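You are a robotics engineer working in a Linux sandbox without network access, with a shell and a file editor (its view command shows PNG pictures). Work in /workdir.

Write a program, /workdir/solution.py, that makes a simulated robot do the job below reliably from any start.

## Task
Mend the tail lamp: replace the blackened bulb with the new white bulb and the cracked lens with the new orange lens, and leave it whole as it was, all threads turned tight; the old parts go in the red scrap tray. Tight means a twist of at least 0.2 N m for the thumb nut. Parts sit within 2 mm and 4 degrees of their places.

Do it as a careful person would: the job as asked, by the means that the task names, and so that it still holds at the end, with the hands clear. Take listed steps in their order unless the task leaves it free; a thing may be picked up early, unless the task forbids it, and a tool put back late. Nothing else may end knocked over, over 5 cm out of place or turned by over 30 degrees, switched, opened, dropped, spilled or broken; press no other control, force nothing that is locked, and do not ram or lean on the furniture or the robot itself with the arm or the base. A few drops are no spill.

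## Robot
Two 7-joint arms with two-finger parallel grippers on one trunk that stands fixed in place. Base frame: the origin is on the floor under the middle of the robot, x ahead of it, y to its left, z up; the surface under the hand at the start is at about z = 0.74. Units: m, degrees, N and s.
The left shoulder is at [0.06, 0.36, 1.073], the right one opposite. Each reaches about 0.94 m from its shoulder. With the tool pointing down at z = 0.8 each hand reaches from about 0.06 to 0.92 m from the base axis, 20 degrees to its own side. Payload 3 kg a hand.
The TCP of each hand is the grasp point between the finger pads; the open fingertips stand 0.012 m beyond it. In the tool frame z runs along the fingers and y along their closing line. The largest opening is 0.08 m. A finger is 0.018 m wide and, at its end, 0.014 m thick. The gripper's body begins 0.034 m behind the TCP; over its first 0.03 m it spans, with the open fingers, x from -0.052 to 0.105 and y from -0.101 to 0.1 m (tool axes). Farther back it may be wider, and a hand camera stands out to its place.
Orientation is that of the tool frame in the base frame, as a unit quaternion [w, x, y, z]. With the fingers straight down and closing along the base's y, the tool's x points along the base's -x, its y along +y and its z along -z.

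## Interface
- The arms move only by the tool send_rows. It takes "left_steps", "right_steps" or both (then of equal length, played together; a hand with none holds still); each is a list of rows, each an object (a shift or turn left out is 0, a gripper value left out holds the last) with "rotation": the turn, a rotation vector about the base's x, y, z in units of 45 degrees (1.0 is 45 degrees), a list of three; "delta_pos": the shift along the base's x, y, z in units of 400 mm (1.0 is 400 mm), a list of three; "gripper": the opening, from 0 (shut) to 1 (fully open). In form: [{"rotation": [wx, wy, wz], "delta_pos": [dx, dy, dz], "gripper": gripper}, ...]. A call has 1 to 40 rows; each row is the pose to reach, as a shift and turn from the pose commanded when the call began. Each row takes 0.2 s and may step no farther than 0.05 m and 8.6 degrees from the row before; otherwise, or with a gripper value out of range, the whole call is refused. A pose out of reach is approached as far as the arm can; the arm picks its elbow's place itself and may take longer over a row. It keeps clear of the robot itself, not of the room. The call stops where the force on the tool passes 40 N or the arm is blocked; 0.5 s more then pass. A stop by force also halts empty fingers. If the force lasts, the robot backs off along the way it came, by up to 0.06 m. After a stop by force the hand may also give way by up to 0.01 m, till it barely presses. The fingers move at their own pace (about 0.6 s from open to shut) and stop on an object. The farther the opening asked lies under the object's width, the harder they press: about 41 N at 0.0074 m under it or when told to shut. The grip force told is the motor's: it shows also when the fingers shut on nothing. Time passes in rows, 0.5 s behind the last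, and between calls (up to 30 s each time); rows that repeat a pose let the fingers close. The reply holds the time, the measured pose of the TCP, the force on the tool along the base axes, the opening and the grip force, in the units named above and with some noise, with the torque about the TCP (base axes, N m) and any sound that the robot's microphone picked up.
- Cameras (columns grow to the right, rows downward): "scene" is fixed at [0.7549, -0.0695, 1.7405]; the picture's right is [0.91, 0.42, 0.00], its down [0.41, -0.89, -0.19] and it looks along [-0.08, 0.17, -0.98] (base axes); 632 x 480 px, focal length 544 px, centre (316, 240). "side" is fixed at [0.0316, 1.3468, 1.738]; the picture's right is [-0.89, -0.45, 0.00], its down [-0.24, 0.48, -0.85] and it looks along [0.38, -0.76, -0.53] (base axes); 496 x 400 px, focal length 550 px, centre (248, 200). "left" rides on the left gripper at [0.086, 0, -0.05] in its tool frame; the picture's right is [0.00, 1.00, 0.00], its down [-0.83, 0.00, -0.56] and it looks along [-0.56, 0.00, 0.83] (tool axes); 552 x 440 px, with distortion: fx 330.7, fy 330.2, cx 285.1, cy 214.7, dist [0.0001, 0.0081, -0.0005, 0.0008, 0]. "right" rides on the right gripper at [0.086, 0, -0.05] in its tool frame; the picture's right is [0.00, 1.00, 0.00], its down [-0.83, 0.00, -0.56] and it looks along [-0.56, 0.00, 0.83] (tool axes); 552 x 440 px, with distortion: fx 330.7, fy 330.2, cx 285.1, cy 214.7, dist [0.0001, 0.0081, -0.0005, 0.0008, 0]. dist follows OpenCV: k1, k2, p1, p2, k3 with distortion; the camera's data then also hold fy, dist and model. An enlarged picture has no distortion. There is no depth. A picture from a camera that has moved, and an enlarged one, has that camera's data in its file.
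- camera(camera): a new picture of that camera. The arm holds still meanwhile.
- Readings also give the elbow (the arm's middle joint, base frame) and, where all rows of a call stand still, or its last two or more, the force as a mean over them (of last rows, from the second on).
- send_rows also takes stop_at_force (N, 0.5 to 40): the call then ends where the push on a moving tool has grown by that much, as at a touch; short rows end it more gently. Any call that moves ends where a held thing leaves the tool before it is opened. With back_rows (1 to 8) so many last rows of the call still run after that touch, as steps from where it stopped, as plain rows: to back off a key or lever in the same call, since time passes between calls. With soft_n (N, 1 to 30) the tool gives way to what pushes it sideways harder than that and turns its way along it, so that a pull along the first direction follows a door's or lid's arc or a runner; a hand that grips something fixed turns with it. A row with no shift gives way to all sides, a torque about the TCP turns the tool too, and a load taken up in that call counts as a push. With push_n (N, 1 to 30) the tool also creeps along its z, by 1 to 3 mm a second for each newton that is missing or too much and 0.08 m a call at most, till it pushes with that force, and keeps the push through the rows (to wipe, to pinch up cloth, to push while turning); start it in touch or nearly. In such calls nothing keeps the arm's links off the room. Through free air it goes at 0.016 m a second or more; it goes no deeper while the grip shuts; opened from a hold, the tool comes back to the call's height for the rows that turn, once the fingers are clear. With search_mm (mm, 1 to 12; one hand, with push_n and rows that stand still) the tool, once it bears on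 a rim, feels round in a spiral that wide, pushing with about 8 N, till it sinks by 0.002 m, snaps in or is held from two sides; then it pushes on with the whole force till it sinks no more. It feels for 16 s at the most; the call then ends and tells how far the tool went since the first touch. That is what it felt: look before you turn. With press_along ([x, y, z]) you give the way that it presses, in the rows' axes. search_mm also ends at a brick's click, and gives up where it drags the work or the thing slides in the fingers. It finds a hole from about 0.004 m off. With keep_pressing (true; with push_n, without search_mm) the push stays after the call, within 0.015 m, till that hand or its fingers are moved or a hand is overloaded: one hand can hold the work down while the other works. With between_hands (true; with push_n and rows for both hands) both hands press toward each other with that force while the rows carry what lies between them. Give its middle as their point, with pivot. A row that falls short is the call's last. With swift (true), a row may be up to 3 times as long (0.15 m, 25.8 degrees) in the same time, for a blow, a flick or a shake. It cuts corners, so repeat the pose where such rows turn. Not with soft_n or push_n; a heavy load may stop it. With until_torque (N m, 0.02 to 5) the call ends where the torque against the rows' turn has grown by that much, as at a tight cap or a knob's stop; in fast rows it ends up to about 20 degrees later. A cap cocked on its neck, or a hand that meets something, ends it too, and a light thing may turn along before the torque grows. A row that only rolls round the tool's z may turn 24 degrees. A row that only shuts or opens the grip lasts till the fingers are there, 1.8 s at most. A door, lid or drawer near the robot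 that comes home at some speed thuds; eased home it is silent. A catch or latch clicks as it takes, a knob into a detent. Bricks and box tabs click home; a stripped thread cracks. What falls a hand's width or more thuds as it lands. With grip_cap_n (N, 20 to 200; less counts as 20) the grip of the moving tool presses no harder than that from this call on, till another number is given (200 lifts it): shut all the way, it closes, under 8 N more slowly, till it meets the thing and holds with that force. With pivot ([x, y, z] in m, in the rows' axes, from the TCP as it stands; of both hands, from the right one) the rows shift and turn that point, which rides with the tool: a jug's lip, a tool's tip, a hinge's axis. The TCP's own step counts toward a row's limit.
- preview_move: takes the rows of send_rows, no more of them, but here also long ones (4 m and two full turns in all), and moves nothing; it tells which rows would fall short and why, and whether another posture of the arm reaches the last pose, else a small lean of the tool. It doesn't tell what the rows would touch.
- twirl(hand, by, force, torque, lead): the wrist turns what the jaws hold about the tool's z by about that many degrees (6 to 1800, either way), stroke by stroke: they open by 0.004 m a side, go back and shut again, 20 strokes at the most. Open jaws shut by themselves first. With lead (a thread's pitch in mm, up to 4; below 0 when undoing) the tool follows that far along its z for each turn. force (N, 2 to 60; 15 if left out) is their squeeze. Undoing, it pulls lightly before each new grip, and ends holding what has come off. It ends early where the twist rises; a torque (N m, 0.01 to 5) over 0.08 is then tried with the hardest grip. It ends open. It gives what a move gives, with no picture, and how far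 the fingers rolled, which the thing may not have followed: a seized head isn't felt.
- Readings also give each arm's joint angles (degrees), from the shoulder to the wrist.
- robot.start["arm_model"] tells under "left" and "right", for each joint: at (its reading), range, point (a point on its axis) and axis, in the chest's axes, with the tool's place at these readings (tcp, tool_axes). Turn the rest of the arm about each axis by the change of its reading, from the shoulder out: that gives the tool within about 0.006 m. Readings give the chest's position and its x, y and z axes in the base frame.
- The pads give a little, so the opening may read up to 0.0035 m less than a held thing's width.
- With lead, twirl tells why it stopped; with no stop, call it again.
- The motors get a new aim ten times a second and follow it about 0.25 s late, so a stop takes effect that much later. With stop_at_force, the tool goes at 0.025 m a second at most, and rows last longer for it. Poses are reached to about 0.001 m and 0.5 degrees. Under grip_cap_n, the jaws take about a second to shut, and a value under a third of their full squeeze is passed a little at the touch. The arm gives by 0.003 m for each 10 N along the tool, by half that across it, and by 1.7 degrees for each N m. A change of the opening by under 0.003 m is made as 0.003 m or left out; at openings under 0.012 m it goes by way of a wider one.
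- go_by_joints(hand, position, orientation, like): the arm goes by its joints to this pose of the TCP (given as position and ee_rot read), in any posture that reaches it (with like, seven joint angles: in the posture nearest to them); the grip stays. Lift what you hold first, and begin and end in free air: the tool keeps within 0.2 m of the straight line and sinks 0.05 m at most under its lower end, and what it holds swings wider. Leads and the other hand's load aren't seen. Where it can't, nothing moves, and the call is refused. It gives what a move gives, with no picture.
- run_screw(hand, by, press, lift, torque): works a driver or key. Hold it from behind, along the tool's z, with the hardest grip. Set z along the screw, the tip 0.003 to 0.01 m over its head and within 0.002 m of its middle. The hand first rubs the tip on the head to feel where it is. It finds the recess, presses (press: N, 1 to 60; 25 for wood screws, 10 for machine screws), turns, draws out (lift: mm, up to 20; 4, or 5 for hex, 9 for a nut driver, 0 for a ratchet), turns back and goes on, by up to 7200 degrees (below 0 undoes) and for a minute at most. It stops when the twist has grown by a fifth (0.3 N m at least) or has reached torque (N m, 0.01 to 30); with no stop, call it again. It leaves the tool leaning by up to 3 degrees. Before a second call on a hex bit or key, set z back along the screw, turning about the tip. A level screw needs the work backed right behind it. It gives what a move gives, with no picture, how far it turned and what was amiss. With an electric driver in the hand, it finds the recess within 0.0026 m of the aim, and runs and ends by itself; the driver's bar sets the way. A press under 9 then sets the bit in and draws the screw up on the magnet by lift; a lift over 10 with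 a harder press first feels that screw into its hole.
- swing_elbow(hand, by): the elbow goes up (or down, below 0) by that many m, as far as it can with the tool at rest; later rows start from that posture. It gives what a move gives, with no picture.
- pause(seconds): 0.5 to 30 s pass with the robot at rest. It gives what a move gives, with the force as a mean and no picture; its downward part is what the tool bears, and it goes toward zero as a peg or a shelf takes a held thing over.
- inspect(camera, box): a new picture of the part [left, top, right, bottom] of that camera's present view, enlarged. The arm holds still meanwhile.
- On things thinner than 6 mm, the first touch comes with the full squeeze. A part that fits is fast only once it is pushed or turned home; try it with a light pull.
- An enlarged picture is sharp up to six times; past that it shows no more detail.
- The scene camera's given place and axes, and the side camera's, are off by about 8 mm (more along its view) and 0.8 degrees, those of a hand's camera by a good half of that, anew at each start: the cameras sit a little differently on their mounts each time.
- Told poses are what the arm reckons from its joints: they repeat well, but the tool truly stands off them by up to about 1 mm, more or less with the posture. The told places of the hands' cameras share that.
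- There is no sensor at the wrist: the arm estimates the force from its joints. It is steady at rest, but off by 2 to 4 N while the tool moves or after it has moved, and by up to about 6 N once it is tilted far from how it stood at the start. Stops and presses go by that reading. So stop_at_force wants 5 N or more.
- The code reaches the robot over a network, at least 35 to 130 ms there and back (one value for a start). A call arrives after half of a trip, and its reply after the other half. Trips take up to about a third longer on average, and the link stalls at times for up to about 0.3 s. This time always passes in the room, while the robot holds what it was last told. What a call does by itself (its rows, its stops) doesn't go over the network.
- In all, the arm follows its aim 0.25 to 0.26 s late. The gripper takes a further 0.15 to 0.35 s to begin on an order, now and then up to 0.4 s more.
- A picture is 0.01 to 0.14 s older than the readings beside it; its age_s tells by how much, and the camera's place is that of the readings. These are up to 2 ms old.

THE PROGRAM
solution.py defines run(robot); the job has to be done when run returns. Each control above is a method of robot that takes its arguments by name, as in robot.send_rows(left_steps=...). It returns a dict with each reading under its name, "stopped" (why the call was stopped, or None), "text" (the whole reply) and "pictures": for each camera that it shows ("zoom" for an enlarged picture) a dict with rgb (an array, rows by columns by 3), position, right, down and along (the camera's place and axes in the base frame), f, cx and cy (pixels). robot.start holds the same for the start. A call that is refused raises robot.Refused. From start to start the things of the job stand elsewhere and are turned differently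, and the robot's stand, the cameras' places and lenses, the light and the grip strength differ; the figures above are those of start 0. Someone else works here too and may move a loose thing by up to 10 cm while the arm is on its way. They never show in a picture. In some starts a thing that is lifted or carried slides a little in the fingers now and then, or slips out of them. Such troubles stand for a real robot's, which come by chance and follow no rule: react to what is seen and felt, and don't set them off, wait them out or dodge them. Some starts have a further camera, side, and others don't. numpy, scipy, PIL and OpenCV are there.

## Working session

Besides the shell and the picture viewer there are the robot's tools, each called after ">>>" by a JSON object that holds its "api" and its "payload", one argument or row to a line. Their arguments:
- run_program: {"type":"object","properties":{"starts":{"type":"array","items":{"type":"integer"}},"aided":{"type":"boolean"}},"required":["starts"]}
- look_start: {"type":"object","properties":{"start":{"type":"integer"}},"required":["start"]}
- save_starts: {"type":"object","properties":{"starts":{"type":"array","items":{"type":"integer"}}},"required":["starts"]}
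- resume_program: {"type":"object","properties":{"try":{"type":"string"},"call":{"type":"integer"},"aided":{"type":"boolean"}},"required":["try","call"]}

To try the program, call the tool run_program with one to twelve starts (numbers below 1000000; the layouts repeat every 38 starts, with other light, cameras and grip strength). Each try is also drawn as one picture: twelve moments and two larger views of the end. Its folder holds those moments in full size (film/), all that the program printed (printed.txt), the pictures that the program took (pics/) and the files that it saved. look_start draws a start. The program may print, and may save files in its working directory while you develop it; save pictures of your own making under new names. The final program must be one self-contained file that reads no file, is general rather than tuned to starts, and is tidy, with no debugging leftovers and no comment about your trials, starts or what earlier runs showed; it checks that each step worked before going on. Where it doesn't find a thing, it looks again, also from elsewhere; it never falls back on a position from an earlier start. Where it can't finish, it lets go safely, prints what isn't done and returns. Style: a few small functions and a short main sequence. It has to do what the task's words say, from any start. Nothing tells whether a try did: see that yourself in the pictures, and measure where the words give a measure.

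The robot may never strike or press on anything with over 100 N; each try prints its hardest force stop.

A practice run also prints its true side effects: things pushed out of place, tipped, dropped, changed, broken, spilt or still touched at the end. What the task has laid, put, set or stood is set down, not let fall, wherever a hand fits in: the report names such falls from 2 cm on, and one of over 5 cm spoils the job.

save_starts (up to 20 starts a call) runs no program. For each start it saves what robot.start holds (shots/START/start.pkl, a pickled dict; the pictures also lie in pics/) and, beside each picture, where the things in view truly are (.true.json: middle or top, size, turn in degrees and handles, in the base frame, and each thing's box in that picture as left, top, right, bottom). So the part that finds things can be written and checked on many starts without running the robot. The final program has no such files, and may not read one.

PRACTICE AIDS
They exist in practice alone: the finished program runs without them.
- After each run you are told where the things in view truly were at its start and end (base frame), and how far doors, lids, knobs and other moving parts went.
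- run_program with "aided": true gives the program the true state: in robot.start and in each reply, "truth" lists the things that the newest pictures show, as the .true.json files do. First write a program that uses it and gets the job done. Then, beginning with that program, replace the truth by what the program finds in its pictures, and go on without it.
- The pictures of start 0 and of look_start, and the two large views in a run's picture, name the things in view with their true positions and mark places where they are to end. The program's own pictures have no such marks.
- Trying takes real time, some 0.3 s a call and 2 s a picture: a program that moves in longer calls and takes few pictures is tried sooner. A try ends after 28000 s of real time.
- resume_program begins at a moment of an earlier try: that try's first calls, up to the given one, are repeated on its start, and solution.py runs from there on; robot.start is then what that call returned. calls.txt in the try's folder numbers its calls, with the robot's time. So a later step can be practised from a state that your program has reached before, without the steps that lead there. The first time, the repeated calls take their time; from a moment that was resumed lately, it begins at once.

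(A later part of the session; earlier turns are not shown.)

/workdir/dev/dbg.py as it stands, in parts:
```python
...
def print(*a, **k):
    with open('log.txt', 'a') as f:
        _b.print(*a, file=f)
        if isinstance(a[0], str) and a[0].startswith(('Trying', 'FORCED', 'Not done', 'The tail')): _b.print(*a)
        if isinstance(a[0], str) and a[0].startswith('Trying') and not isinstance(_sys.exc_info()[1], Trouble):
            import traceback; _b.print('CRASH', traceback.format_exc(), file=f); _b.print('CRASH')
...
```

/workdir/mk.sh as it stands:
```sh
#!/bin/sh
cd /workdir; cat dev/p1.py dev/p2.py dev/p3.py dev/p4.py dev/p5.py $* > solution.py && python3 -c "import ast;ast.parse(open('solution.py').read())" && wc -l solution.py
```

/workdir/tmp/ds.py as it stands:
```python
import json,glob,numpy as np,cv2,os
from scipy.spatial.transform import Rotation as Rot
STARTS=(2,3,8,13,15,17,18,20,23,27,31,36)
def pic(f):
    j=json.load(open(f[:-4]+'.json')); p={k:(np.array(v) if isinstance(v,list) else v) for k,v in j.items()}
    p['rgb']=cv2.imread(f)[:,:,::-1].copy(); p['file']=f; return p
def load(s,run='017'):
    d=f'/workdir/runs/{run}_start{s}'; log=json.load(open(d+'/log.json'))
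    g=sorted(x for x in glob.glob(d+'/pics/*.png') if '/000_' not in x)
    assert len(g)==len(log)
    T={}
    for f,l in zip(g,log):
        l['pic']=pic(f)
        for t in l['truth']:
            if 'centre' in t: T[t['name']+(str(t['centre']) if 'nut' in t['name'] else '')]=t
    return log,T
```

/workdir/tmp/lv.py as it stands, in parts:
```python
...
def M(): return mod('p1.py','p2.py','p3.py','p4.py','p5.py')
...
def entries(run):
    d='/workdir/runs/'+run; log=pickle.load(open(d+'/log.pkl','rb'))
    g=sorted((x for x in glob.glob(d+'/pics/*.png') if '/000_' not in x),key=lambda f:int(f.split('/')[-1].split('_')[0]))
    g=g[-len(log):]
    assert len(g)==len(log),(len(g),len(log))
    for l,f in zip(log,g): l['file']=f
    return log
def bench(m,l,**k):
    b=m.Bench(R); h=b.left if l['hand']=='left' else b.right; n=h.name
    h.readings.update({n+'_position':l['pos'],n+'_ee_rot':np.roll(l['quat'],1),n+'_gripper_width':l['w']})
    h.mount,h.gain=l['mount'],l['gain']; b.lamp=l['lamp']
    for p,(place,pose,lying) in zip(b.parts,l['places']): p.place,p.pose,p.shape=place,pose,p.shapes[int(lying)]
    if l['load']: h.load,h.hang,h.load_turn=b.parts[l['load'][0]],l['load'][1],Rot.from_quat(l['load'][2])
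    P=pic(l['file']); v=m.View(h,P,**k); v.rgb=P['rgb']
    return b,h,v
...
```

>>> {"api": "run_program", "payload": {
  "starts": [0,1,3,4,7,23,24,25,26,28,29,30],
  "aided": true
}}

```text
start 0: the program ran to its end; ended at 1776 s after 834 calls; force stops 0; side effects: none; picture: runs/034_start0/film.png
truly, at the start (base frame, m): tail lamp body middle [0.711, 0.13, 0.766], turned -76.0 degrees; orange lens middle [0.578, 0.418, 0.76], turned 21.0 degrees; red lens middle [0.711, 0.13, 0.782], turned -76.0 degrees; white lens middle [0.726, 0.07, 0.782], turned -76.0 degrees; chrome bezel middle [0.711, 0.13, 0.773], turned -76.0 degrees; white bulb middle [0.54, 0.19, 0.751], turned -178.0 degrees; thumb nut middle [0.685, 0.233, 0.786], turned -76.0 degrees; thumb nut middle [0.737, 0.028, 0.786], turned -76.0 degrees; cracked lens middle [0.696, 0.191, 0.782], turned -76.0 degrees; red scrap tray inside top [0.72, -0.155, 0.744], turned -90.0 degrees; red scrap tray middle [0.72, -0.155, 0.755], turned -90.0 degrees; drilled block middle [0.74, 0.435, 0.749], turned -90.0 degrees
truly, at the end (base frame, m): tail lamp body middle [0.636, 0.108, 0.766], turned -65.0 degrees; orange lens middle [0.609, 0.163, 0.782], turned 8.0 degrees; red lens middle [0.636, 0.108, 0.782], turned -73.0 degrees; white lens middle [0.663, 0.052, 0.782], turned -74.0 degrees; chrome bezel middle [0.636, 0.108, 0.774], turned -64.0 degrees; white bulb middle [0.61, 0.164, 0.768], turned -147.0 degrees; thumb nut middle [0.591, 0.203, 0.786], turned -28.0 degrees; thumb nut middle [0.709, -0.061, 0.747], turned 120.0 degrees; blackened bulb middle [0.707, -0.117, 0.766], turned -90.0 degrees; cracked lens middle [0.719, -0.17, 0.764], turned 11.0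 degrees; red scrap tray inside top [0.721, -0.156, 0.744], turned -90.0 degrees; drilled block middle [0.74, 0.435, 0.749], turned -90.0 degrees
FORCED DROP thumb nut 0.03
Trying to undo a thumb nut: dropped on purpose
FORCED DROP thumb nut 0.03
Trying to undo a thumb nut: dropped on purpose
Trying to undo a thumb nut: the fingers didn't close on the thumb nut
FORCED DROP bezel 0.02
Trying to take off the bezel: dropped on purpose
FORCED DROP cracked lens 0.02
Trying to scrap the cracked lens: dropped on purpose
FORCED DROP blackened bulb 0.019
Trying to scrap the blackened bulb: dropped on purpose
FORCED DROP new bulb 0.068
Trying to fit the new bulb: dropped on purpose
FORCED DROP new lens 0.054
Trying to fit the new lens: dropped on purpose
FORCED DROP bezel 0.043
Trying to put the bezel back: dropped on purpose
FORCED DROP thumb nut 0.048
Trying to screw a thumb nut tight: dropped on purpose
FORCED DROP thumb nut 0.039
Trying to screw a thumb nut tight: dropped on purpose
Trying to screw a thumb nut tight: the thumb nut doesn't stay in one place
Trying to screw a thumb nut tight: the hand met something on its way to the thumb nut
Trying to screw a thumb nut tight: the hand met something on its way to the thumb nut
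Trying to screw a thumb nut tight: the hand met something on its way to the thumb nut
Trying to screw a thumb nut tight: the hand met something on its way to the thumb nut
Trying to screw a thumb nut tight: the thumb nut doesn't stay in one place
Not done: screw a thumb nut tight; put the lamp back

start 1: the program ran to its end; ended at 422 s after 165 calls; force stops 0; side effects: none; picture: runs/034_start1/film.png
truly, at the start (base frame, m): tail lamp body middle [0.643, 0.118, 0.766], turned -106.0 degrees; orange lens middle [0.529, 0.319, 0.76], turned 11.0 degrees; red lens middle [0.643, 0.118, 0.782], turned -106.0 degrees; white lens middle [0.626, 0.058, 0.782], turned -106.0 degrees; chrome bezel middle [0.643, 0.118, 0.773], turned -106.0 degrees; white bulb middle [0.632, 0.356, 0.751], turned -73.0 degrees; thumb nut middle [0.672, 0.22, 0.786], turned -106.0 degrees; thumb nut middle [0.614, 0.016, 0.786], turned -106.0 degrees; cracked lens middle [0.66, 0.177, 0.782], turned -106.0 degrees; red scrap tray inside top [0.67, -0.155, 0.744], turned -90.0 degrees; drilled block middle [0.69, 0.435, 0.749], turned -90.0 degrees; red scrap tray middle [0.67, -0.155, 0.755], turned -90.0 degrees
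truly, at the end (base frame, m): tail lamp body middle [0.688, 0.077, 0.766], turned -55.0 degrees; orange lens middle [0.529, 0.319, 0.76], turned 11.0 degrees; red lens middle [0.688, 0.077, 0.782], turned -55.0 degrees; white lens middle [0.724, 0.026, 0.782], turned -55.0 degrees; chrome bezel middle [0.688, 0.077, 0.773], turned -55.0 degrees; white bulb middle [0.632, 0.356, 0.751], turned -73.0 degrees; thumb nut middle [0.627, 0.163, 0.792], turned 5.0 degrees; thumb nut middle [0.749, -0.01, 0.786], turned -55.0 degrees; cracked lens middle [0.653, 0.127, 0.782], turned -59.0 degrees; red scrap tray inside top [0.67, -0.155, 0.744], turned -90.0 degrees; drilled block middle [0.69, 0.435, 0.749], turned -90.0 degrees
FORCED DROP thumb nut 0.03
Trying to undo a thumb nut: dropped on purpose
Trying to undo a thumb nut: the fingers didn't close on the thumb nut
Trying to undo a thumb nut: the hand met something on its way to the thumb nut
Trying to undo a thumb nut: the hand met something on its way to the thumb nut
Trying to undo a thumb nut: the hand met something on its way to the thumb nut
Trying to undo a thumb nut: the hand met something on its way to the thumb nut
Trying to undo a thumb nut: the hand met something on its way to the thumb nut
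Not done: undo a thumb nut; undo a thumb nut; take off the bezel; scrap the cracked lens; loosen the blackened bulb; scrap the blackened bulb; fit the new bulb; fit the new lens; put the bezel back; screw a thumb nut tight; screw a thumb nut tight; put the lamp back

start 3: the program ran to its end; ended at 1054 s after 467 calls; force stops 3, the hardest at 71 N; side effects: none; picture: runs/034_start3/film.png
truly, at the start (base frame, m): tail lamp body middle [0.631, 0.151, 0.766], turned -152.0 degrees; orange lens middle [0.744, 0.328, 0.76], turned 5.0 degrees; red lens middle [0.631, 0.151, 0.782], turned -152.0 degrees; white lens middle [0.576, 0.122, 0.782], turned -152.0 degrees; chrome bezel middle [0.631, 0.151, 0.773], turned -152.0 degrees; white bulb middle [0.534, 0.477, 0.751], turned -25.0 degrees; thumb nut middle [0.725, 0.2, 0.786], turned -152.0 degrees; thumb nut middle [0.537, 0.101, 0.786], turned -152.0 degrees; cracked lens middle [0.686, 0.179, 0.782], turned -152.0 degrees; red scrap tray inside top [0.62, -0.105, 0.744], turned -90.0 degrees; red scrap tray middle [0.62, -0.105, 0.755], turned -90.0 degrees; drilled block middle [0.64, 0.485, 0.749], turned -90.0 degrees; tail lamp leaflet middle [0.908, 0.175, 0.873], turned -84.0 degrees
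truly, at the end (base frame, m): tail lamp body middle [0.519, 0.126, 0.766], turned -65.0 degrees; orange lens middle [0.744, 0.328, 0.76], turned 5.0 degrees; red lens middle [0.52, 0.126, 0.782], turned -65.0 degrees; white lens middle [0.546, 0.071, 0.782], turned -62.0 degrees; chrome bezel middle [0.675, 0.189, 0.745], turned -40.0 degrees; white bulb middle [0.483, 0.178, 0.773], turned -57.0 degrees; thumb nut middle [0.616, 0.325, 0.747], turned 52.0 degrees; thumb nut middle [0.495, -0.111, 0.747], turned -144.0 degrees; blackened bulb middle [0.636, -0.06, 0.766], turned -90.0 degrees; cracked lens middle [0.62, -0.12, 0.764], turned -5.0 degrees; red scrap tray inside top [0.62, -0.105, 0.744], turned -90.0 degrees; drilled block middle [0.64, 0.485, 0.749], turned -90.0 degrees
FORCED DROP thumb nut 0.03
Trying to undo a thumb nut: dropped on purpose
FORCED DROP thumb nut 0.03
Trying to undo a thumb nut: dropped on purpose
Trying to undo a thumb nut: the left hand was stopped: stopped in row 13 (left hand): the held thing left the tool; the commanded pose is now the measured one
FORCED DROP bezel 0.045
Trying to take off the bezel: dropped on purpose
FORCED DROP cracked lens 0.044
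Trying to scrap the cracked lens: dropped on purpose
FORCED DROP blackened bulb 0.045
Trying to scrap the blackened bulb: dropped on purpose
Trying to scrap the blackened bulb: the blackened bulb isn't in the tray
FORCED DROP new bulb 0.069
Trying to fit the new bulb: dropped on purpose
Trying to fit the new bulb: the new bulb doesn't come off
Trying to fit the new bulb: the left hand was stopped: stopped in row 1 (left hand): the force on the tool passed its limit at 71 N (the readings are from after the stop); the commanded pose is now the measured one
Trying to fit the new bulb: the new bulb doesn't come off
Trying to fit the new bulb: the new bulb doesn't come off
Trying to fit the new bulb: the new bulb doesn't come off
Trying to fit the new bulb: the left hand was stopped: stopped in row 1 (left hand): the force on the tool passed its limit at 40 N (the readings are from after the stop); the commanded pose is now the measured one
Not done: fit the new bulb; fit the new lens; put the bezel back; screw a thumb nut tight; screw a thumb nut tight; put the lamp back

start 4: the program ran to its end; ended at 655 s after 220 calls; force stops 0; side effects: none; picture: runs/034_start4/film.png
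truly, at the start (base frame, m): tail lamp body middle [0.531, 0.089, 0.766], turned -81.0 degrees; orange lens middle [0.677, 0.112, 0.76], turned -179.0 degrees; red lens middle [0.531, 0.089, 0.782], turned -81.0 degrees; white lens middle [0.54, 0.027, 0.782], turned -81.0 degrees; chrome bezel middle [0.531, 0.089, 0.773], turned -81.0 degrees; white bulb middle [0.705, 0.293, 0.751], turned 113.0 degrees; thumb nut middle [0.515, 0.193, 0.786], turned -81.0 degrees; thumb nut middle [0.547, -0.016, 0.786], turned -81.0 degrees; cracked lens middle [0.521, 0.15, 0.782], turned -81.0 degrees; red scrap tray inside top [0.67, -0.155, 0.744], turned -90.0 degrees; red scrap tray middle [0.67, -0.155, 0.755], turned -90.0 degrees; drilled block middle [0.69, 0.435, 0.749], turned -90.0 degrees
truly, at the end (base frame, m): tail lamp body middle [0.455, 0.017, 0.766], turned 0.0 degrees; orange lens middle [0.677, 0.112, 0.76], turned -179.0 degrees; red lens middle [0.455, 0.017, 0.782], turned -1.0 degrees; white lens middle [0.516, 0.017, 0.782], turned 2.0 degrees; chrome bezel middle [0.454, 0.017, 0.773], turned 0.0 degrees; white bulb middle [0.705, 0.293, 0.751], turned 113.0 degrees; thumb nut middle [0.495, 0.28, 0.747], turned -162.0 degrees; thumb nut middle [0.561, 0.017, 0.792], turned 23.0 degrees; cracked lens middle [0.393, 0.018, 0.782], turned -1.0 degrees; red scrap tray inside top [0.67, -0.155, 0.744], turned -90.0 degrees; drilled block middle [0.69, 0.435, 0.749], turned -90.0 degrees
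FORCED DROP thumb nut 0.03
Trying to undo a thumb nut: dropped on purpose
FORCED DROP thumb nut 0.03
Trying to undo a thumb nut: dropped on purpose
Trying to undo a thumb nut: the fingers didn't close on the thumb nut
Trying to undo a thumb nut: the hand met something on its way to the thumb nut
Trying to undo a thumb nut: the hand met something on its way to the thumb nut
Trying to undo a thumb nut: the hand met something on its way to the thumb nut
Trying to undo a thumb nut: the hand met something on its way to the thumb nut
Trying to undo a thumb nut: the hand met something on its way to the thumb nut
Not done: undo a thumb nut; take off the bezel; scrap the cracked lens; loosen the blackened bulb; scrap the blackened bulb; fit the new bulb; fit the new lens; put the bezel back; screw a thumb nut tight; screw a thumb nut tight; put the lamp back

start 7: the program ran to its end; ended at 683 s after 362 calls; force stops 0; side effects: none; picture: runs/034_start7/film.png
truly, at the start (base frame, m): tail lamp body middle [0.541, 0.177, 0.766], turned -153.0 degrees; orange lens middle [0.456, 0.345, 0.76], turned -86.0 degrees; red lens middle [0.541, 0.177, 0.782], turned -153.0 degrees; white lens middle [0.486, 0.149, 0.782], turned -153.0 degrees; chrome bezel middle [0.541, 0.177, 0.773], turned -153.0 degrees; white bulb middle [0.495, 0.448, 0.751], turned -111.0 degrees; thumb nut middle [0.635, 0.226, 0.786], turned -153.0 degrees; thumb nut middle [0.446, 0.128, 0.786], turned -153.0 degrees; cracked lens middle [0.596, 0.206, 0.782], turned -153.0 degrees; red scrap tray inside top [0.62, -0.155, 0.744], turned -90.0 degrees; drilled block middle [0.64, 0.435, 0.749], turned -90.0 degrees; red scrap tray middle [0.62, -0.155, 0.755], turned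 -90.0 degrees
truly, at the end (base frame, m): tail lamp body middle [0.528, 0.16, 0.766], turned -115.0 degrees; orange lens middle [0.555, 0.216, 0.782], turned -104.0 degrees; red lens middle [0.528, 0.16, 0.782], turned -115.0 degrees; white lens middle [0.502, 0.104, 0.782], turned -115.0 degrees; chrome bezel middle [0.462, 0.274, 0.745], turned -117.0 degrees; white bulb middle [0.554, 0.216, 0.768], turned -67.0 degrees; thumb nut middle [0.556, 0.37, 0.747], turned -102.0 degrees; thumb nut middle [0.42, -0.096, 0.747], turned -121.0 degrees; blackened bulb middle [0.636, -0.115, 0.766], turned -75.0 degrees; cracked lens middle [0.622, -0.17, 0.764], turned 1.0 degrees; red scrap tray inside top [0.62, -0.155, 0.744], turned -90.0 degrees; drilled block middle [0.64, 0.435, 0.749], turned -90.0 degrees
FORCED DROP bezel -0.02
Trying to take off the bezel: dropped on purpose
FORCED DROP new bulb 0.0
Trying to fit the new bulb: dropped on purpose
FORCED DROP new lens 0.003
Trying to fit the new lens: dropped on purpose
Trying to put the bezel back: the bezel has slid in the fingers
Trying to put the bezel back: the bezel slipped out of the fingers
Trying to put the bezel back: the left hand finds no room or doesn't reach
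Trying to put the bezel back: the left hand finds no room or doesn't reach
Trying to put the bezel back: the left hand finds no room or doesn't reach
Trying to put the bezel back: the left hand finds no room or doesn't reach
Trying to put the bezel back: the left hand finds no room or doesn't reach
Not done: put the bezel back; screw a thumb nut tight; screw a thumb nut tight; put the lamp back

start 23: the program ran to its end; ended at 1264 s after 644 calls; force stops 0; side effects: none; picture: runs/034_start23/film.png
truly, at the start (base frame, m): tail lamp body middle [0.784, 0.132, 0.766], turned -63.0 degrees; orange lens middle [0.639, 0.099, 0.76], turned -70.0 degrees; red lens middle [0.784, 0.132, 0.782], turned -63.0 degrees; white lens middle [0.813, 0.077, 0.782], turned -63.0 degrees; chrome bezel middle [0.784, 0.132, 0.773], turned -63.0 degrees; white bulb middle [0.626, 0.236, 0.751], turned 20.0 degrees; thumb nut middle [0.736, 0.226, 0.786], turned -63.0 degrees; thumb nut middle [0.833, 0.037, 0.786], turned -63.0 degrees; cracked lens middle [0.756, 0.187, 0.782], turned -63.0 degrees; red scrap tray inside top [0.77, -0.105, 0.744], turned -90.0 degrees; red scrap tray middle [0.77, -0.105, 0.755], turned -90.0 degrees; drilled block middle [0.79, 0.485, 0.749], turned -90.0 degrees
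truly, at the end (base frame, m): tail lamp body middle [0.783, 0.132, 0.766], turned -62.0 degrees; orange lens middle [0.754, 0.187, 0.782], turned -97.0 degrees; red lens middle [0.783, 0.132, 0.782], turned -75.0 degrees; white lens middle [0.811, 0.077, 0.782], turned -74.0 degrees; chrome bezel middle [0.783, 0.131, 0.773], turned -63.0 degrees; white bulb middle [0.754, 0.187, 0.768], turned -78.0 degrees; thumb nut middle [0.734, 0.226, 0.786], turned 151.0 degrees; thumb nut middle [0.832, 0.038, 0.786], turned -123.0 degrees; blackened bulb middle [0.763, -0.068, 0.766], turned -90.0 degrees; cracked lens middle [0.769, -0.121, 0.764], turned 0.0 degrees; red scrap tray inside top [0.77, -0.105, 0.744], turned -90.0 degrees
Trying to scrap the blackened bulb: the blackened bulb isn't in the tray
Trying to scrap the blackened bulb: the blackened bulb has fallen and isn't to be seen
Trying to scrap the blackened bulb: the blackened bulb has fallen and isn't to be seen
Trying to scrap the blackened bulb: the blackened bulb has fallen and isn't to be seen
Trying to scrap the blackened bulb: the blackened bulb has fallen and isn't to be seen
Trying to scrap the blackened bulb: the blackened bulb has fallen and isn't to be seen
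Trying to fit the new lens: the new lens slipped out of the fingers
The tail lamp is mended.

start 24: the program ran to its end; ended at 299 s after 186 calls; force stops 0; side effects: none; picture: runs/034_start24/film.png
truly, at the start (base frame, m): tail lamp body middle [0.742, -0.057, 0.766], turned -89.0 degrees; orange lens middle [0.652, 0.222, 0.76], turned 116.0 degrees; red lens middle [0.742, -0.057, 0.782], turned -89.0 degrees; white lens middle [0.744, -0.119, 0.782], turned -89.0 degrees; chrome bezel middle [0.742, -0.057, 0.773], turned -89.0 degrees; white bulb middle [0.738, 0.161, 0.751], turned -11.0 degrees; thumb nut middle [0.74, 0.049, 0.786], turned -89.0 degrees; thumb nut middle [0.745, -0.163, 0.786], turned -89.0 degrees; cracked lens middle [0.741, 0.005, 0.782], turned -89.0 degrees; red scrap tray inside top [0.77, -0.305, 0.744], turned -90.0 degrees; drilled block middle [0.79, 0.285, 0.749], turned -90.0 degrees; red scrap tray middle [0.77, -0.305, 0.755], turned -90.0 degrees
truly, at the end (base frame, m): tail lamp body middle [0.742, -0.057, 0.766], turned -89.0 degrees; orange lens middle [0.652, 0.222, 0.76], turned 116.0 degrees; red lens middle [0.742, -0.057, 0.782], turned -89.0 degrees; white lens middle [0.744, -0.119, 0.782], turned -89.0 degrees; chrome bezel middle [0.742, -0.057, 0.773], turned -89.0 degrees; white bulb middle [0.738, 0.161, 0.751], turned -11.0 degrees; thumb nut middle [0.74, 0.049, 0.786], turned -89.0 degrees; thumb nut middle [0.745, -0.163, 0.786], turned -89.0 degrees; cracked lens middle [0.741, 0.005, 0.782], turned -89.0 degrees; red scrap tray inside top [0.77, -0.305, 0.744], turned -90.0 degrees
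Trying to find the things: the right camera's pictures don't agree
Trying to find the things: the right camera's pictures don't agree
Trying to find the things: the right camera's pictures don't agree
Trying to find the things: the right camera's pictures don't agree
Trying to find the things: the right camera's pictures don't agree
Trying to find the things: the right camera's pictures don't agree
Trying to find the things: the right camera's pictures don't agree
Not done: find the things; bring the lamp within reach; undo a thumb nut; undo a thumb nut; take off the bezel; scrap the cracked lens; loosen the blackened bulb; scrap the blackened bulb; fit the new bulb; fit the new lens; put the bezel back; screw a thumb nut tight; screw a thumb nut tight; put the lamp back

start 25: the program ran to its end; ended at 829 s after 470 calls; force stops 0; side effects: none; picture: runs/034_start25/film.png
truly, at the start (base frame, m): tail lamp body middle [0.641, 0.075, 0.766], turned -99.0 degrees; orange lens middle [0.605, 0.342, 0.76], turned 42.0 degrees; red lens middle [0.641, 0.075, 0.782], turned -99.0 degrees; white lens middle [0.631, 0.014, 0.782], turned -99.0 degrees; chrome bezel middle [0.641, 0.075, 0.773], turned -99.0 degrees; white bulb middle [0.688, 0.26, 0.751], turned 102.0 degrees; thumb nut middle [0.657, 0.18, 0.786], turned -99.0 degrees; thumb nut middle [0.624, -0.029, 0.786], turned -99.0 degrees; cracked lens middle [0.651, 0.137, 0.782], turned -99.0 degrees; red scrap tray inside top [0.72, -0.155, 0.744], turned -90.0 degrees; drilled block middle [0.74, 0.435, 0.749], turned -90.0 degrees; red scrap tray middle [0.72, -0.155, 0.755], turned -90.0 degrees; tail lamp leaflet middle [0.932, 0.111, 0.873], turned -90.0 degrees
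truly, at the end (base frame, m): tail lamp body middle [0.639, 0.076, 0.766], turned -99.0 degrees; orange lens middle [0.648, 0.138, 0.782], turned 36.0 degrees; red lens middle [0.638, 0.076, 0.782], turned -111.0 degrees; white lens middle [0.629, 0.015, 0.782], turned -111.0 degrees; chrome bezel middle [0.639, 0.076, 0.773], turned -99.0 degrees; white bulb middle [0.648, 0.138, 0.768], turned -150.0 degrees; thumb nut middle [0.591, 0.266, 0.75], turned -88.0 degrees; thumb nut middle [0.51, -0.11, 0.747], turned -100.0 degrees; blackened bulb middle [0.728, -0.109, 0.766], turned -90.0 degrees; cracked lens middle [0.718, -0.17, 0.764], turned 0.0 degrees; red scrap tray inside top [0.72, -0.155, 0.744], turned -90.0 degrees; drilled block middle [0.74, 0.435, 0.749], turned -90.0 degrees
Trying to scrap the blackened bulb: the blackened bulb isn't in the tray
Trying to screw a thumb nut tight: the thumb nut slipped out of the fingers
Trying to screw a thumb nut tight: the thumb nut doesn't stay in one place
Trying to screw a thumb nut tight: the thumb nut doesn't stay in one place
Trying to screw a thumb nut tight: the thumb nut doesn't stay in one place
Trying to screw a thumb nut tight: the thumb nut doesn't stay in one place
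Trying to screw a thumb nut tight: the thumb nut doesn't stay in one place
Trying to screw a thumb nut tight: the thumb nut doesn't stay in one place
Not done: screw a thumb nut tight; screw a thumb nut tight; put the lamp back

start 26: the program ran to its end; ended at 985 s after 462 calls; force stops 0; side effects: none; picture: runs/034_start26/film.png
truly, at the start (base frame, m): tail lamp body middle [0.675, -0.071, 0.766], turned -109.0 degrees; orange lens middle [0.6, 0.294, 0.76], turned -90.0 degrees; red lens middle [0.675, -0.071, 0.782], turned -109.0 degrees; white lens middle [0.655, -0.13, 0.782], turned -109.0 degrees; chrome bezel middle [0.675, -0.071, 0.773], turned -109.0 degrees; white bulb middle [0.499, 0.054, 0.751], turned 67.0 degrees; thumb nut middle [0.71, 0.029, 0.786], turned -109.0 degrees; thumb nut middle [0.64, -0.171, 0.786], turned -109.0 degrees; cracked lens middle [0.695, -0.013, 0.782], turned -109.0 degrees; red scrap tray inside top [0.67, -0.305, 0.744], turned -90.0 degrees; red scrap tray middle [0.67, -0.305, 0.755], turned -90.0 degrees; drilled block middle [0.69, 0.285, 0.749], turned -90.0 degrees; tail lamp leaflet middle [0.965, -0.025, 0.873], turned -99.0 degrees
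truly, at the end (base frame, m): tail lamp body middle [0.664, -0.06, 0.766], turned -114.0 degrees; orange lens middle [0.627, 0.35, 0.76], turned -90.0 degrees; red lens middle [0.664, -0.06, 0.782], turned -114.0 degrees; white lens middle [0.639, -0.116, 0.782], turned -114.0 degrees; chrome bezel middle [0.569, 0.115, 0.745], turned -89.0 degrees; white bulb middle [0.689, -0.003, 0.768], turned -60.0 degrees; thumb nut middle [0.644, 0.145, 0.747], turned -89.0 degrees; thumb nut middle [0.464, -0.066, 0.747], turned -113.0 degrees; blackened bulb middle [0.686, -0.35, 0.766], turned -90.0 degrees; cracked lens middle [0.671, -0.29, 0.764], turned 0.0 degrees; red scrap tray inside top [0.67, -0.305, 0.744], turned -90.0 degrees; red scrap tray middle [0.67, -0.305, 0.755], turned -90.0 degrees; drilled block middle [0.69, 0.285, 0.749], turned -90.0 degrees
Trying to fit the new lens: the new lens doesn't stay in one place
Trying to fit the new lens: the new lens doesn't stay in one place
Trying to fit the new lens: the new lens doesn't stay in one place
Trying to fit the new lens: the new lens doesn't stay in one place
Trying to fit the new lens: the new lens doesn't stay in one place
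Trying to fit the new lens: the new lens doesn't stay in one place
Trying to fit the new lens: the new lens doesn't stay in one place
Not done: fit the new lens; put the bezel back; screw a thumb nut tight; screw a thumb nut tight; put the lamp back

start 28: the program ran to its end; ended at 942 s after 424 calls; force stops 0; side effects: none; picture: runs/034_start28/film.png
truly, at the start (base frame, m): tail lamp body middle [0.571, -0.009, 0.766], turned -80.0 degrees; orange lens middle [0.459, 0.349, 0.76], turned 19.0 degrees; red lens middle [0.571, -0.009, 0.782], turned -80.0 degrees; white lens middle [0.582, -0.07, 0.782], turned -80.0 degrees; chrome bezel middle [0.571, -0.009, 0.773], turned -80.0 degrees; white bulb middle [0.538, 0.274, 0.751], turned 2.0 degrees; thumb nut middle [0.553, 0.095, 0.786], turned -80.0 degrees; thumb nut middle [0.589, -0.114, 0.786], turned -80.0 degrees; cracked lens middle [0.56, 0.052, 0.782], turned -80.0 degrees; red scrap tray inside top [0.62, -0.255, 0.744], turned -90.0 degrees; drilled block middle [0.64, 0.335, 0.749], turned -90.0 degrees; red scrap tray middle [0.62, -0.255, 0.755], turned -90.0 degrees; tail lamp leaflet middle [0.943, 0.103, 0.873], turned -89.0 degrees
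truly, at the end (base frame, m): tail lamp body middle [0.572, -0.011, 0.766], turned -80.0 degrees; orange lens middle [0.561, 0.05, 0.782], turned 17.0 degrees; red lens middle [0.571, -0.011, 0.782], turned -93.0 degrees; white lens middle [0.583, -0.072, 0.782], turned -97.0 degrees; chrome bezel middle [0.571, -0.011, 0.773], turned -80.0 degrees; white bulb middle [0.562, 0.05, 0.768], turned -91.0 degrees; thumb nut middle [0.554, 0.094, 0.786], turned 116.0 degrees; thumb nut middle [0.59, -0.115, 0.786], turned -177.0 degrees; blackened bulb middle [0.636, -0.302, 0.766], turned -89.0 degrees; cracked lens middle [0.619, -0.24, 0.764], turned 0.0 degrees; red scrap tray inside top [0.62, -0.255, 0.744], turned -90.0 degrees; drilled block middle [0.64, 0.335, 0.749], turned -90.0 degrees; red scrap tray middle [0.62, -0.255, 0.755], turned -90.0 degrees
The tail lamp is mended.

start 29: the program ran to its end; ended at 1047 s after 474 calls; force stops 0; side effects: none; picture: runs/034_start29/film.png
truly, at the start (base frame, m): tail lamp body middle [0.616, 0.218, 0.766], turned -104.0 degrees; orange lens middle [0.81, 0.238, 0.76], turned 105.0 degrees; red lens middle [0.616, 0.218, 0.782], turned -104.0 degrees; white lens middle [0.601, 0.158, 0.782], turned -104.0 degrees; chrome bezel middle [0.616, 0.218, 0.773], turned -104.0 degrees; white bulb middle [0.739, 0.325, 0.751], turned 158.0 degrees; thumb nut middle [0.641, 0.321, 0.786], turned -104.0 degrees; thumb nut middle [0.591, 0.115, 0.786], turned -104.0 degrees; cracked lens middle [0.63, 0.278, 0.782], turned -104.0 degrees; red scrap tray inside top [0.72, -0.105, 0.744], turned -90.0 degrees; drilled block middle [0.74, 0.485, 0.749], turned -90.0 degrees; red scrap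 tray middle [0.72, -0.105, 0.755], turned -90.0 degrees
truly, at the end (base frame, m): tail lamp body middle [0.616, 0.216, 0.766], turned -104.0 degrees; orange lens middle [0.63, 0.276, 0.782], turned 90.0 degrees; red lens middle [0.616, 0.216, 0.782], turned -111.0 degrees; white lens middle [0.601, 0.155, 0.782], turned -112.0 degrees; chrome bezel middle [0.615, 0.216, 0.773], turned -104.0 degrees; white bulb middle [0.63, 0.276, 0.768], turned -125.0 degrees; thumb nut middle [0.641, 0.319, 0.786], turned 125.0 degrees; thumb nut middle [0.591, 0.113, 0.786], turned -174.0 degrees; blackened bulb middle [0.728, -0.06, 0.766], turned -90.0 degrees; cracked lens middle [0.72, -0.12, 0.764], turned 1.0 degrees; red scrap tray inside top [0.72, -0.105, 0.744], turned -90.0 degrees
The tail lamp is mended.

start 30: the program ran to its end; ended at 1110 s after 514 calls; force stops 0; side effects: none; picture: runs/034_start30/film.png
truly, at the start (base frame, m): tail lamp body middle [0.775, 0.119, 0.766], turned -55.0 degrees; orange lens middle [0.616, 0.217, 0.76], turned 158.0 degrees; red lens middle [0.775, 0.12, 0.782], turned -55.0 degrees; white lens middle [0.811, 0.068, 0.782], turned -55.0 degrees; chrome bezel middle [0.775, 0.12, 0.773], turned -55.0 degrees; white bulb middle [0.697, 0.323, 0.751], turned 52.0 degrees; thumb nut middle [0.715, 0.207, 0.786], turned -55.0 degrees; thumb nut middle [0.836, 0.032, 0.786], turned -55.0 degrees; cracked lens middle [0.74, 0.171, 0.782], turned -55.0 degrees; red scrap tray inside top [0.77, -0.155, 0.744], turned -90.0 degrees; red scrap tray middle [0.77, -0.155, 0.755], turned -90.0 degrees; drilled block middle [0.79, 0.435, 0.749], turned -90.0 degrees
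truly, at the end (base frame, m): tail lamp body middle [0.774, 0.119, 0.766], turned -55.0 degrees; orange lens middle [0.738, 0.17, 0.782], turned 158.0 degrees; red lens middle [0.774, 0.12, 0.782], turned -55.0 degrees; white lens middle [0.809, 0.068, 0.782], turned -55.0 degrees; chrome bezel middle [0.774, 0.119, 0.773], turned -55.0 degrees; white bulb middle [0.738, 0.17, 0.768], turned -139.0 degrees; thumb nut middle [0.713, 0.206, 0.786], turned -159.0 degrees; thumb nut middle [0.834, 0.033, 0.786], turned -84.0 degrees; blackened bulb middle [0.762, -0.111, 0.766], turned -89.0 degrees; cracked lens middle [0.744, -0.152, 0.764], turned 0.0 degrees; red scrap tray inside top [0.77, -0.155, 0.744], turned -90.0 degrees
Trying to put the lamp back: the lamp didn't slide all the way
The tail lamp is mended.
```

```bash
cd /workdir && cat tmp/lg.sh; head -c 3500 runs/034_start24/log.txt; echo; echo -----; grep -n "Trying" runs/034_start26/log.txt | head -3
```

```text
#!/bin/sh
# lg.sh RUN FROM TO : compact log between two patterns
sed -n "/$2/,/$3/p" /workdir/runs/$1/log.txt | sed 's/  */ /g; s/stopped in row/STOP/; s/the force on the tool changed by as muc.*/touch/' | cut -c1-${4:-190}
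=====    0.0 #0 survey []
  19.0 #14    fit find_lamp lamp [ 0.9337 -0.086   0.74  ] [102.4   0.    0. ] m 0.29 moved [-11.3   9.    0. ] ('ERR', [191.7, -29.0], 0.766, -89.0, 0) 
  32.9 #22    fit calibrate lamp [ 0.9487 -0.0747  0.74  ] [99.  0.  0.] m 0.31 moved [15.  11.3  0. ] ('ERR', [206.7, -17.7], 0.766, -89.0, 0) [ 0.0022  0.0009 -0.0036  0.1209  0.1515  0.0435]
  32.9 #22    fit calibrate lamp [ 0.9565 -0.074   0.74  ] [95.2  0.   0. ] m 0.25 moved [7.8 0.6 0. ] ('ERR', [214.5, -17.0], 0.766, -89.0, 0) [ 0.002   0.0006 -0.005   0.0062  0.0294 -0.1436]
Trying to find the things: the right camera's pictures don't agree
  34.0 #23 r grip<let_go<free_hands [ 0.7401 -0.1392  0.9198] [181.8  -0.1] F [-0.5, 0.0, -0.3] Tz -0.11 w 0.08 j3 38  
  34.8 #24 l grip<let_go<free_hands [0.3993 0.42   1.04  ] [-0.2 -0. ] F [0.8, 0.5, -1.5] Tz 0.15 w 0.08 j3 -9  
  42.0 #28 by joints right [-42.2, -40.4, 30.9, 156.0, 22.4, 61.9, -28.4] -> [-4.2, -34.9, -5.7, 156.6, -3.9, 58.3, -6.8] None
  60.0 #40    fit find_lamp lamp [ 0.9564 -0.1005  0.74  ] [115.9   0.    0. ] m 0.30 moved [ 5.4 -5.5  0. ] ('ERR', [214.4, -43.5], 0.766, -89.0, 0) 
  72.1 #48    fit calibrate lamp [ 0.9608 -0.0874  0.74  ] [108.9   0.    0. ] m 0.30 moved [ 4.4 13.1  0. ] ('ERR', [218.8, -30.4], 0.766, -89.0, 0) [ 0.0031  0.0059  0.0023 -0.5694  0.4002  0.1598]
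  72.1 #48    fit calibrate lamp [ 0.9598 -0.0866  0.74  ] [109.2   0.    0. ] m 0.18 moved [-1.   0.8  0. ] ('ERR', [217.8, -29.6], 0.766, -89.0, 0) [ 0.0047  0.0061  0.0022 -0.6384  0.5559  0.3539]
Trying to find the things: the right camera's pictures don't agree
  73.2 #49 r grip<let_go<free_hands [ 0.7409 -0.1548  0.9199] [180.8   0.2] F [-0.3, -0.7, 0.8] Tz 0.12 w 0.08 j3 41  
  74.0 #50 l grip<let_go<free_hands [0.4004 0.4198 1.0395] [ 0.2 -0.2] F [-1.3, 0.9, -2.5] Tz 0.16 w 0.08 j3 -13  
  82.8 #54 by joints right [-46.8, -42.0, 35.2, 155.6, 25.5, 63.1, -31.3] -> [-4.3, -34.8, -5.6, 156.6, -3.7, 58.2, -6.9] None
  94.7 #63 by joints left [8.5, -36.5, -18.1, 156.2, -12.5, 59.6, 0.1] -> [-4.1, -34.7, -5.7, 156.4, -4.1, 58.4, -6.8] None
 102.1 #67    fit find_lamp lamp [ 0.9351 -0.0863  0.74  ] [102.8   0.    0. ] m 0.26 moved [-9.9  8.7  0. ] ('ERR', [193.1, -29.3], 0.766, -89.0, 0) 
 114.7 #75    fit calibrate lamp [ 0.9482 -0.0737  0.74  ] [99.1  0.   0. ] m 0.32 moved [13.1 12.6  0. ] ('ERR', [206.2, -16.7], 0.766, -89.0, 0) [ 0.0029  0.0011 -0.0038  0.109   0.2308  0.0959]
 114.7 #75    fit calibrate lamp [ 0.9561 -0.074   0.74  ] [95.2  0.   0. ] m 0.23 moved [ 7.9 -0.2  0. ] ('ERR', [214.1, -17.0], 0.766, -89.0, 0) [ 0.0016 -0.0002 -0.0042 -0.149   0.0685 -0.2268]
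Trying to find the things: the right camera's pictures don't agree
 115.9 #76 r grip<let_go<free_hands [ 0.7395 -0.1386  0.9201] [181.6  -0.1] F [-0.3, -0.6, 0.3] Tz 0.06 w 0.08 j3 41  
 116.7 #77 l grip<let_go<free_hands [0.4002 0.42   1.0402] [-0.1 -0.3] F [-0.6, 0.5, -1.0] Tz 0.17 w 0.08 j3 -5  
 124.0 #81 by joints right [-46.5, -42.1, 35.0, 155.6, 25.9, 63.1, -31.3] -> [-4.3, -34.9, -5.5, 156.6, -3.9, 58.2, -6.7] None
 143.5 #93    fit find_lamp lamp [ 0.9346 -0.0859  0.74  ] [103.1   0.    0. ] m 0.22 moved [-10.4   9.1   0. ] ('ERR', [192.6, -28.9], 0.766, -89.0, 0) 
 156.7 #101    fit calibrate lamp [ 0.9484 -0.0751  0.74  ] [97.9  0.   0. ] m 0.29 moved [13.8 10.8  0. ] ('ERR', [206.4, -18.1], 0.766, -89.0, 0) [ 0.0014  0.0025 -0.0039  0.3357  0.1566  0.0047]
 156.7 #101    fit calibrate lamp [ 0.9559 -0.0744  0.74  ] [94.2  0.   0. ] m
-----
199:Trying to fit the new lens: the new lens doesn't stay in one place
219:Trying to fit the new lens: the new lens doesn't stay in one place
239:Trying to fit the new lens: the new lens doesn't stay in one place
```

```bash
cd /workdir && cat tmp/lv.py; cat res.sh; ls runs/034_start24/pics | head -30
```

```text
import sys,pickle,glob,json,types
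sys.path.insert(0,'/workdir/tmp')
from off import mod,sheet
from ds import pic
import numpy as np,cv2
from scipy.spatial.transform import Rotation as Rot
np.set_printoptions(precision=4,suppress=True,linewidth=200)
def M(): return mod('p1.py','p2.py','p3.py','p4.py','p5.py')
class R:
    start={'left_position':[0.5,0.3,0.95],'left_ee_rot':[0,0,1,0],'right_position':[0.4,-0.42,1.04],'right_ee_rot':[0,0,1,0],'left_gripper_width':0.04,'right_gripper_width':0.08}
def entries(run):
    d='/workdir/runs/'+run; log=pickle.load(open(d+'/log.pkl','rb'))
    g=sorted((x for x in glob.glob(d+'/pics/*.png') if '/000_' not in x),key=lambda f:int(f.split('/')[-1].split('_')[0]))
    g=g[-len(log):]
    assert len(g)==len(log),(len(g),len(log))
    for l,f in zip(log,g): l['file']=f
    return log
def bench(m,l,**k):
    b=m.Bench(R); h=b.left if l['hand']=='left' else b.right; n=h.name
    h.readings.update({n+'_position':l['pos'],n+'_ee_rot':np.roll(l['quat'],1),n+'_gripper_width':l['w']})
    h.mount,h.gain=l['mount'],l['gain']; b.lamp=l['lamp']
    for p,(place,pose,lying) in zip(b.parts,l['places']): p.place,p.pose,p.shape=place,pose,p.shapes[int(lying)]
    if l['load']: h.load,h.hang,h.load_turn=b.parts[l['load'][0]],l['load'][1],Rot.from_quat(l['load'][2])
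    P=pic(l['file']); v=m.View(h,P,**k); v.rgb=P['rgb']
    return b,h,v
def draw(m,v,solids,pose,im=None,col=(0,255,0),k=2):
    if im is None: im=cv2.resize(v.rgb,None,fx=k,fy=k,interpolation=cv2.INTER_CUBIC)
    pts,_=m.outline(v,solids,pose,v.hand.mount)
    for p in v.pixels(m.placed(pts,pose)): cv2.circle(im,tuple(np.int32(np.rint((p+0.5)*k-0.5))),1,col,-1)
    return im
def true(l,name):
    return [t for t in l['truth'] or [] if t['name']==name and 'centre' in t]
#!/bin/sh
# res.sh RUN STEP [LAST] [DROP]
cd /workdir; f=$(ls runs/$1/state_$(printf %02d $2)_*.pkl | tail -1); n=$(basename $f .pkl | cut -d_ -f3)
python3 -c "
print('_S[\"resume\"] =',repr(open('$f','rb').read())); print('_S[\"resume_call\"] =',$n); print('_S[\"last\"] =',${3:-99}); print('_S[\"drop\"] =',${4:-None}); print('_S[\"dropped\"] = set()')" > tmp/res.py
./mk.sh dev/dbg.py dev/x3.py tmp/res.py; echo "resume $1 at call $n"
000_left.json
000_left.png
000_right.json
000_right.png
000_scene.json
000_scene.png
000_side.json
000_side.png
004_left.json
004_left.png
007_left.json
007_left.png
009_left.json
009_left.png
015_right.json
015_right.png
017_right.json
017_right.png
020_right.json
020_right.png
022_right.json
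022_right.png
025_right.json
025_right.png
027_right.json
027_right.png
037_left.json
037_left.png
040_left.json
040_left.png
```

```bash
cd /workdir && cat tmp/off.py; cat > tmp/a1.py <<'E'
from lv import *
m=M()
L=entries('034_start24')
ims=[]
for l in L[:5]:
    b,h,v=bench(m,l); print(l['n'],l['hand'],l['gain'])
    im=v.rgb.copy(); o=np.zeros_like(im)
    for c,col in dict(table=(60,90,140),red=(255,0,0),pale=(255,255,255),warm=(255,180,0),dark=(30,30,30)).items(): o[v.colours[c]]=col
    ims.append(np.vstack([im,o]))
cv2.imwrite('/workdir/tmp/v.png',cv2.resize(np.hstack(ims)[...,::-1],None,fx=0.7,fy=0.7))
E
cd tmp && python3 a1.py
```

```text
import sys; sys.path.insert(0,'/workdir/tmp')
from ds import *
np.set_printoptions(precision=4,suppress=True,linewidth=200)
class FH:
    def __init__(s): s.gain=None; s.mount=np.zeros(6)
    def load_solids(s): return []
def views(M,s,run='017',mounts=None):
    log,T=load(s,run); H={'left':FH(),'right':FH()}
    for l in log:
        h=H[l['hand']]
        if mounts: h.mount=np.array(mounts[l['hand']])
        h.rot=Rot.from_quat(l['quat']); h.pos=np.array(l['pos']); h.opening=l['w']
        l['view']=M.View(h,l['pic'])
    return log,T,H
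def mod(*files):
    import types; m=types.ModuleType('m'); sys.modules['m']=m
    exec(compile('\n'.join(open('/workdir/dev/'+f).read() for f in files),'m','exec'),m.__dict__); return m
def sheet(ims,cols,w=None,out='/workdir/tmp/m.png'):
    h0,w0=ims[0].shape[:2]; w=w or w0
    o=[cv2.resize(np.uint8(np.clip(i,0,255)),(w,int(h0*w/w0)),interpolation=cv2.INTER_AREA)[:,:,::-1] for i in ims]
    while len(o)%cols: o.append(o[0]*0)
    cv2.imwrite(out,np.vstack([np.hstack(o[i:i+cols]) for i in range(0,len(o),cols)]))
4 left None
6 left [0.807  1.0447 1.2614]
8 left [0.807  1.0447 1.2614]
12 right None
14 right [1.0316 1.0364 1.1028]
```

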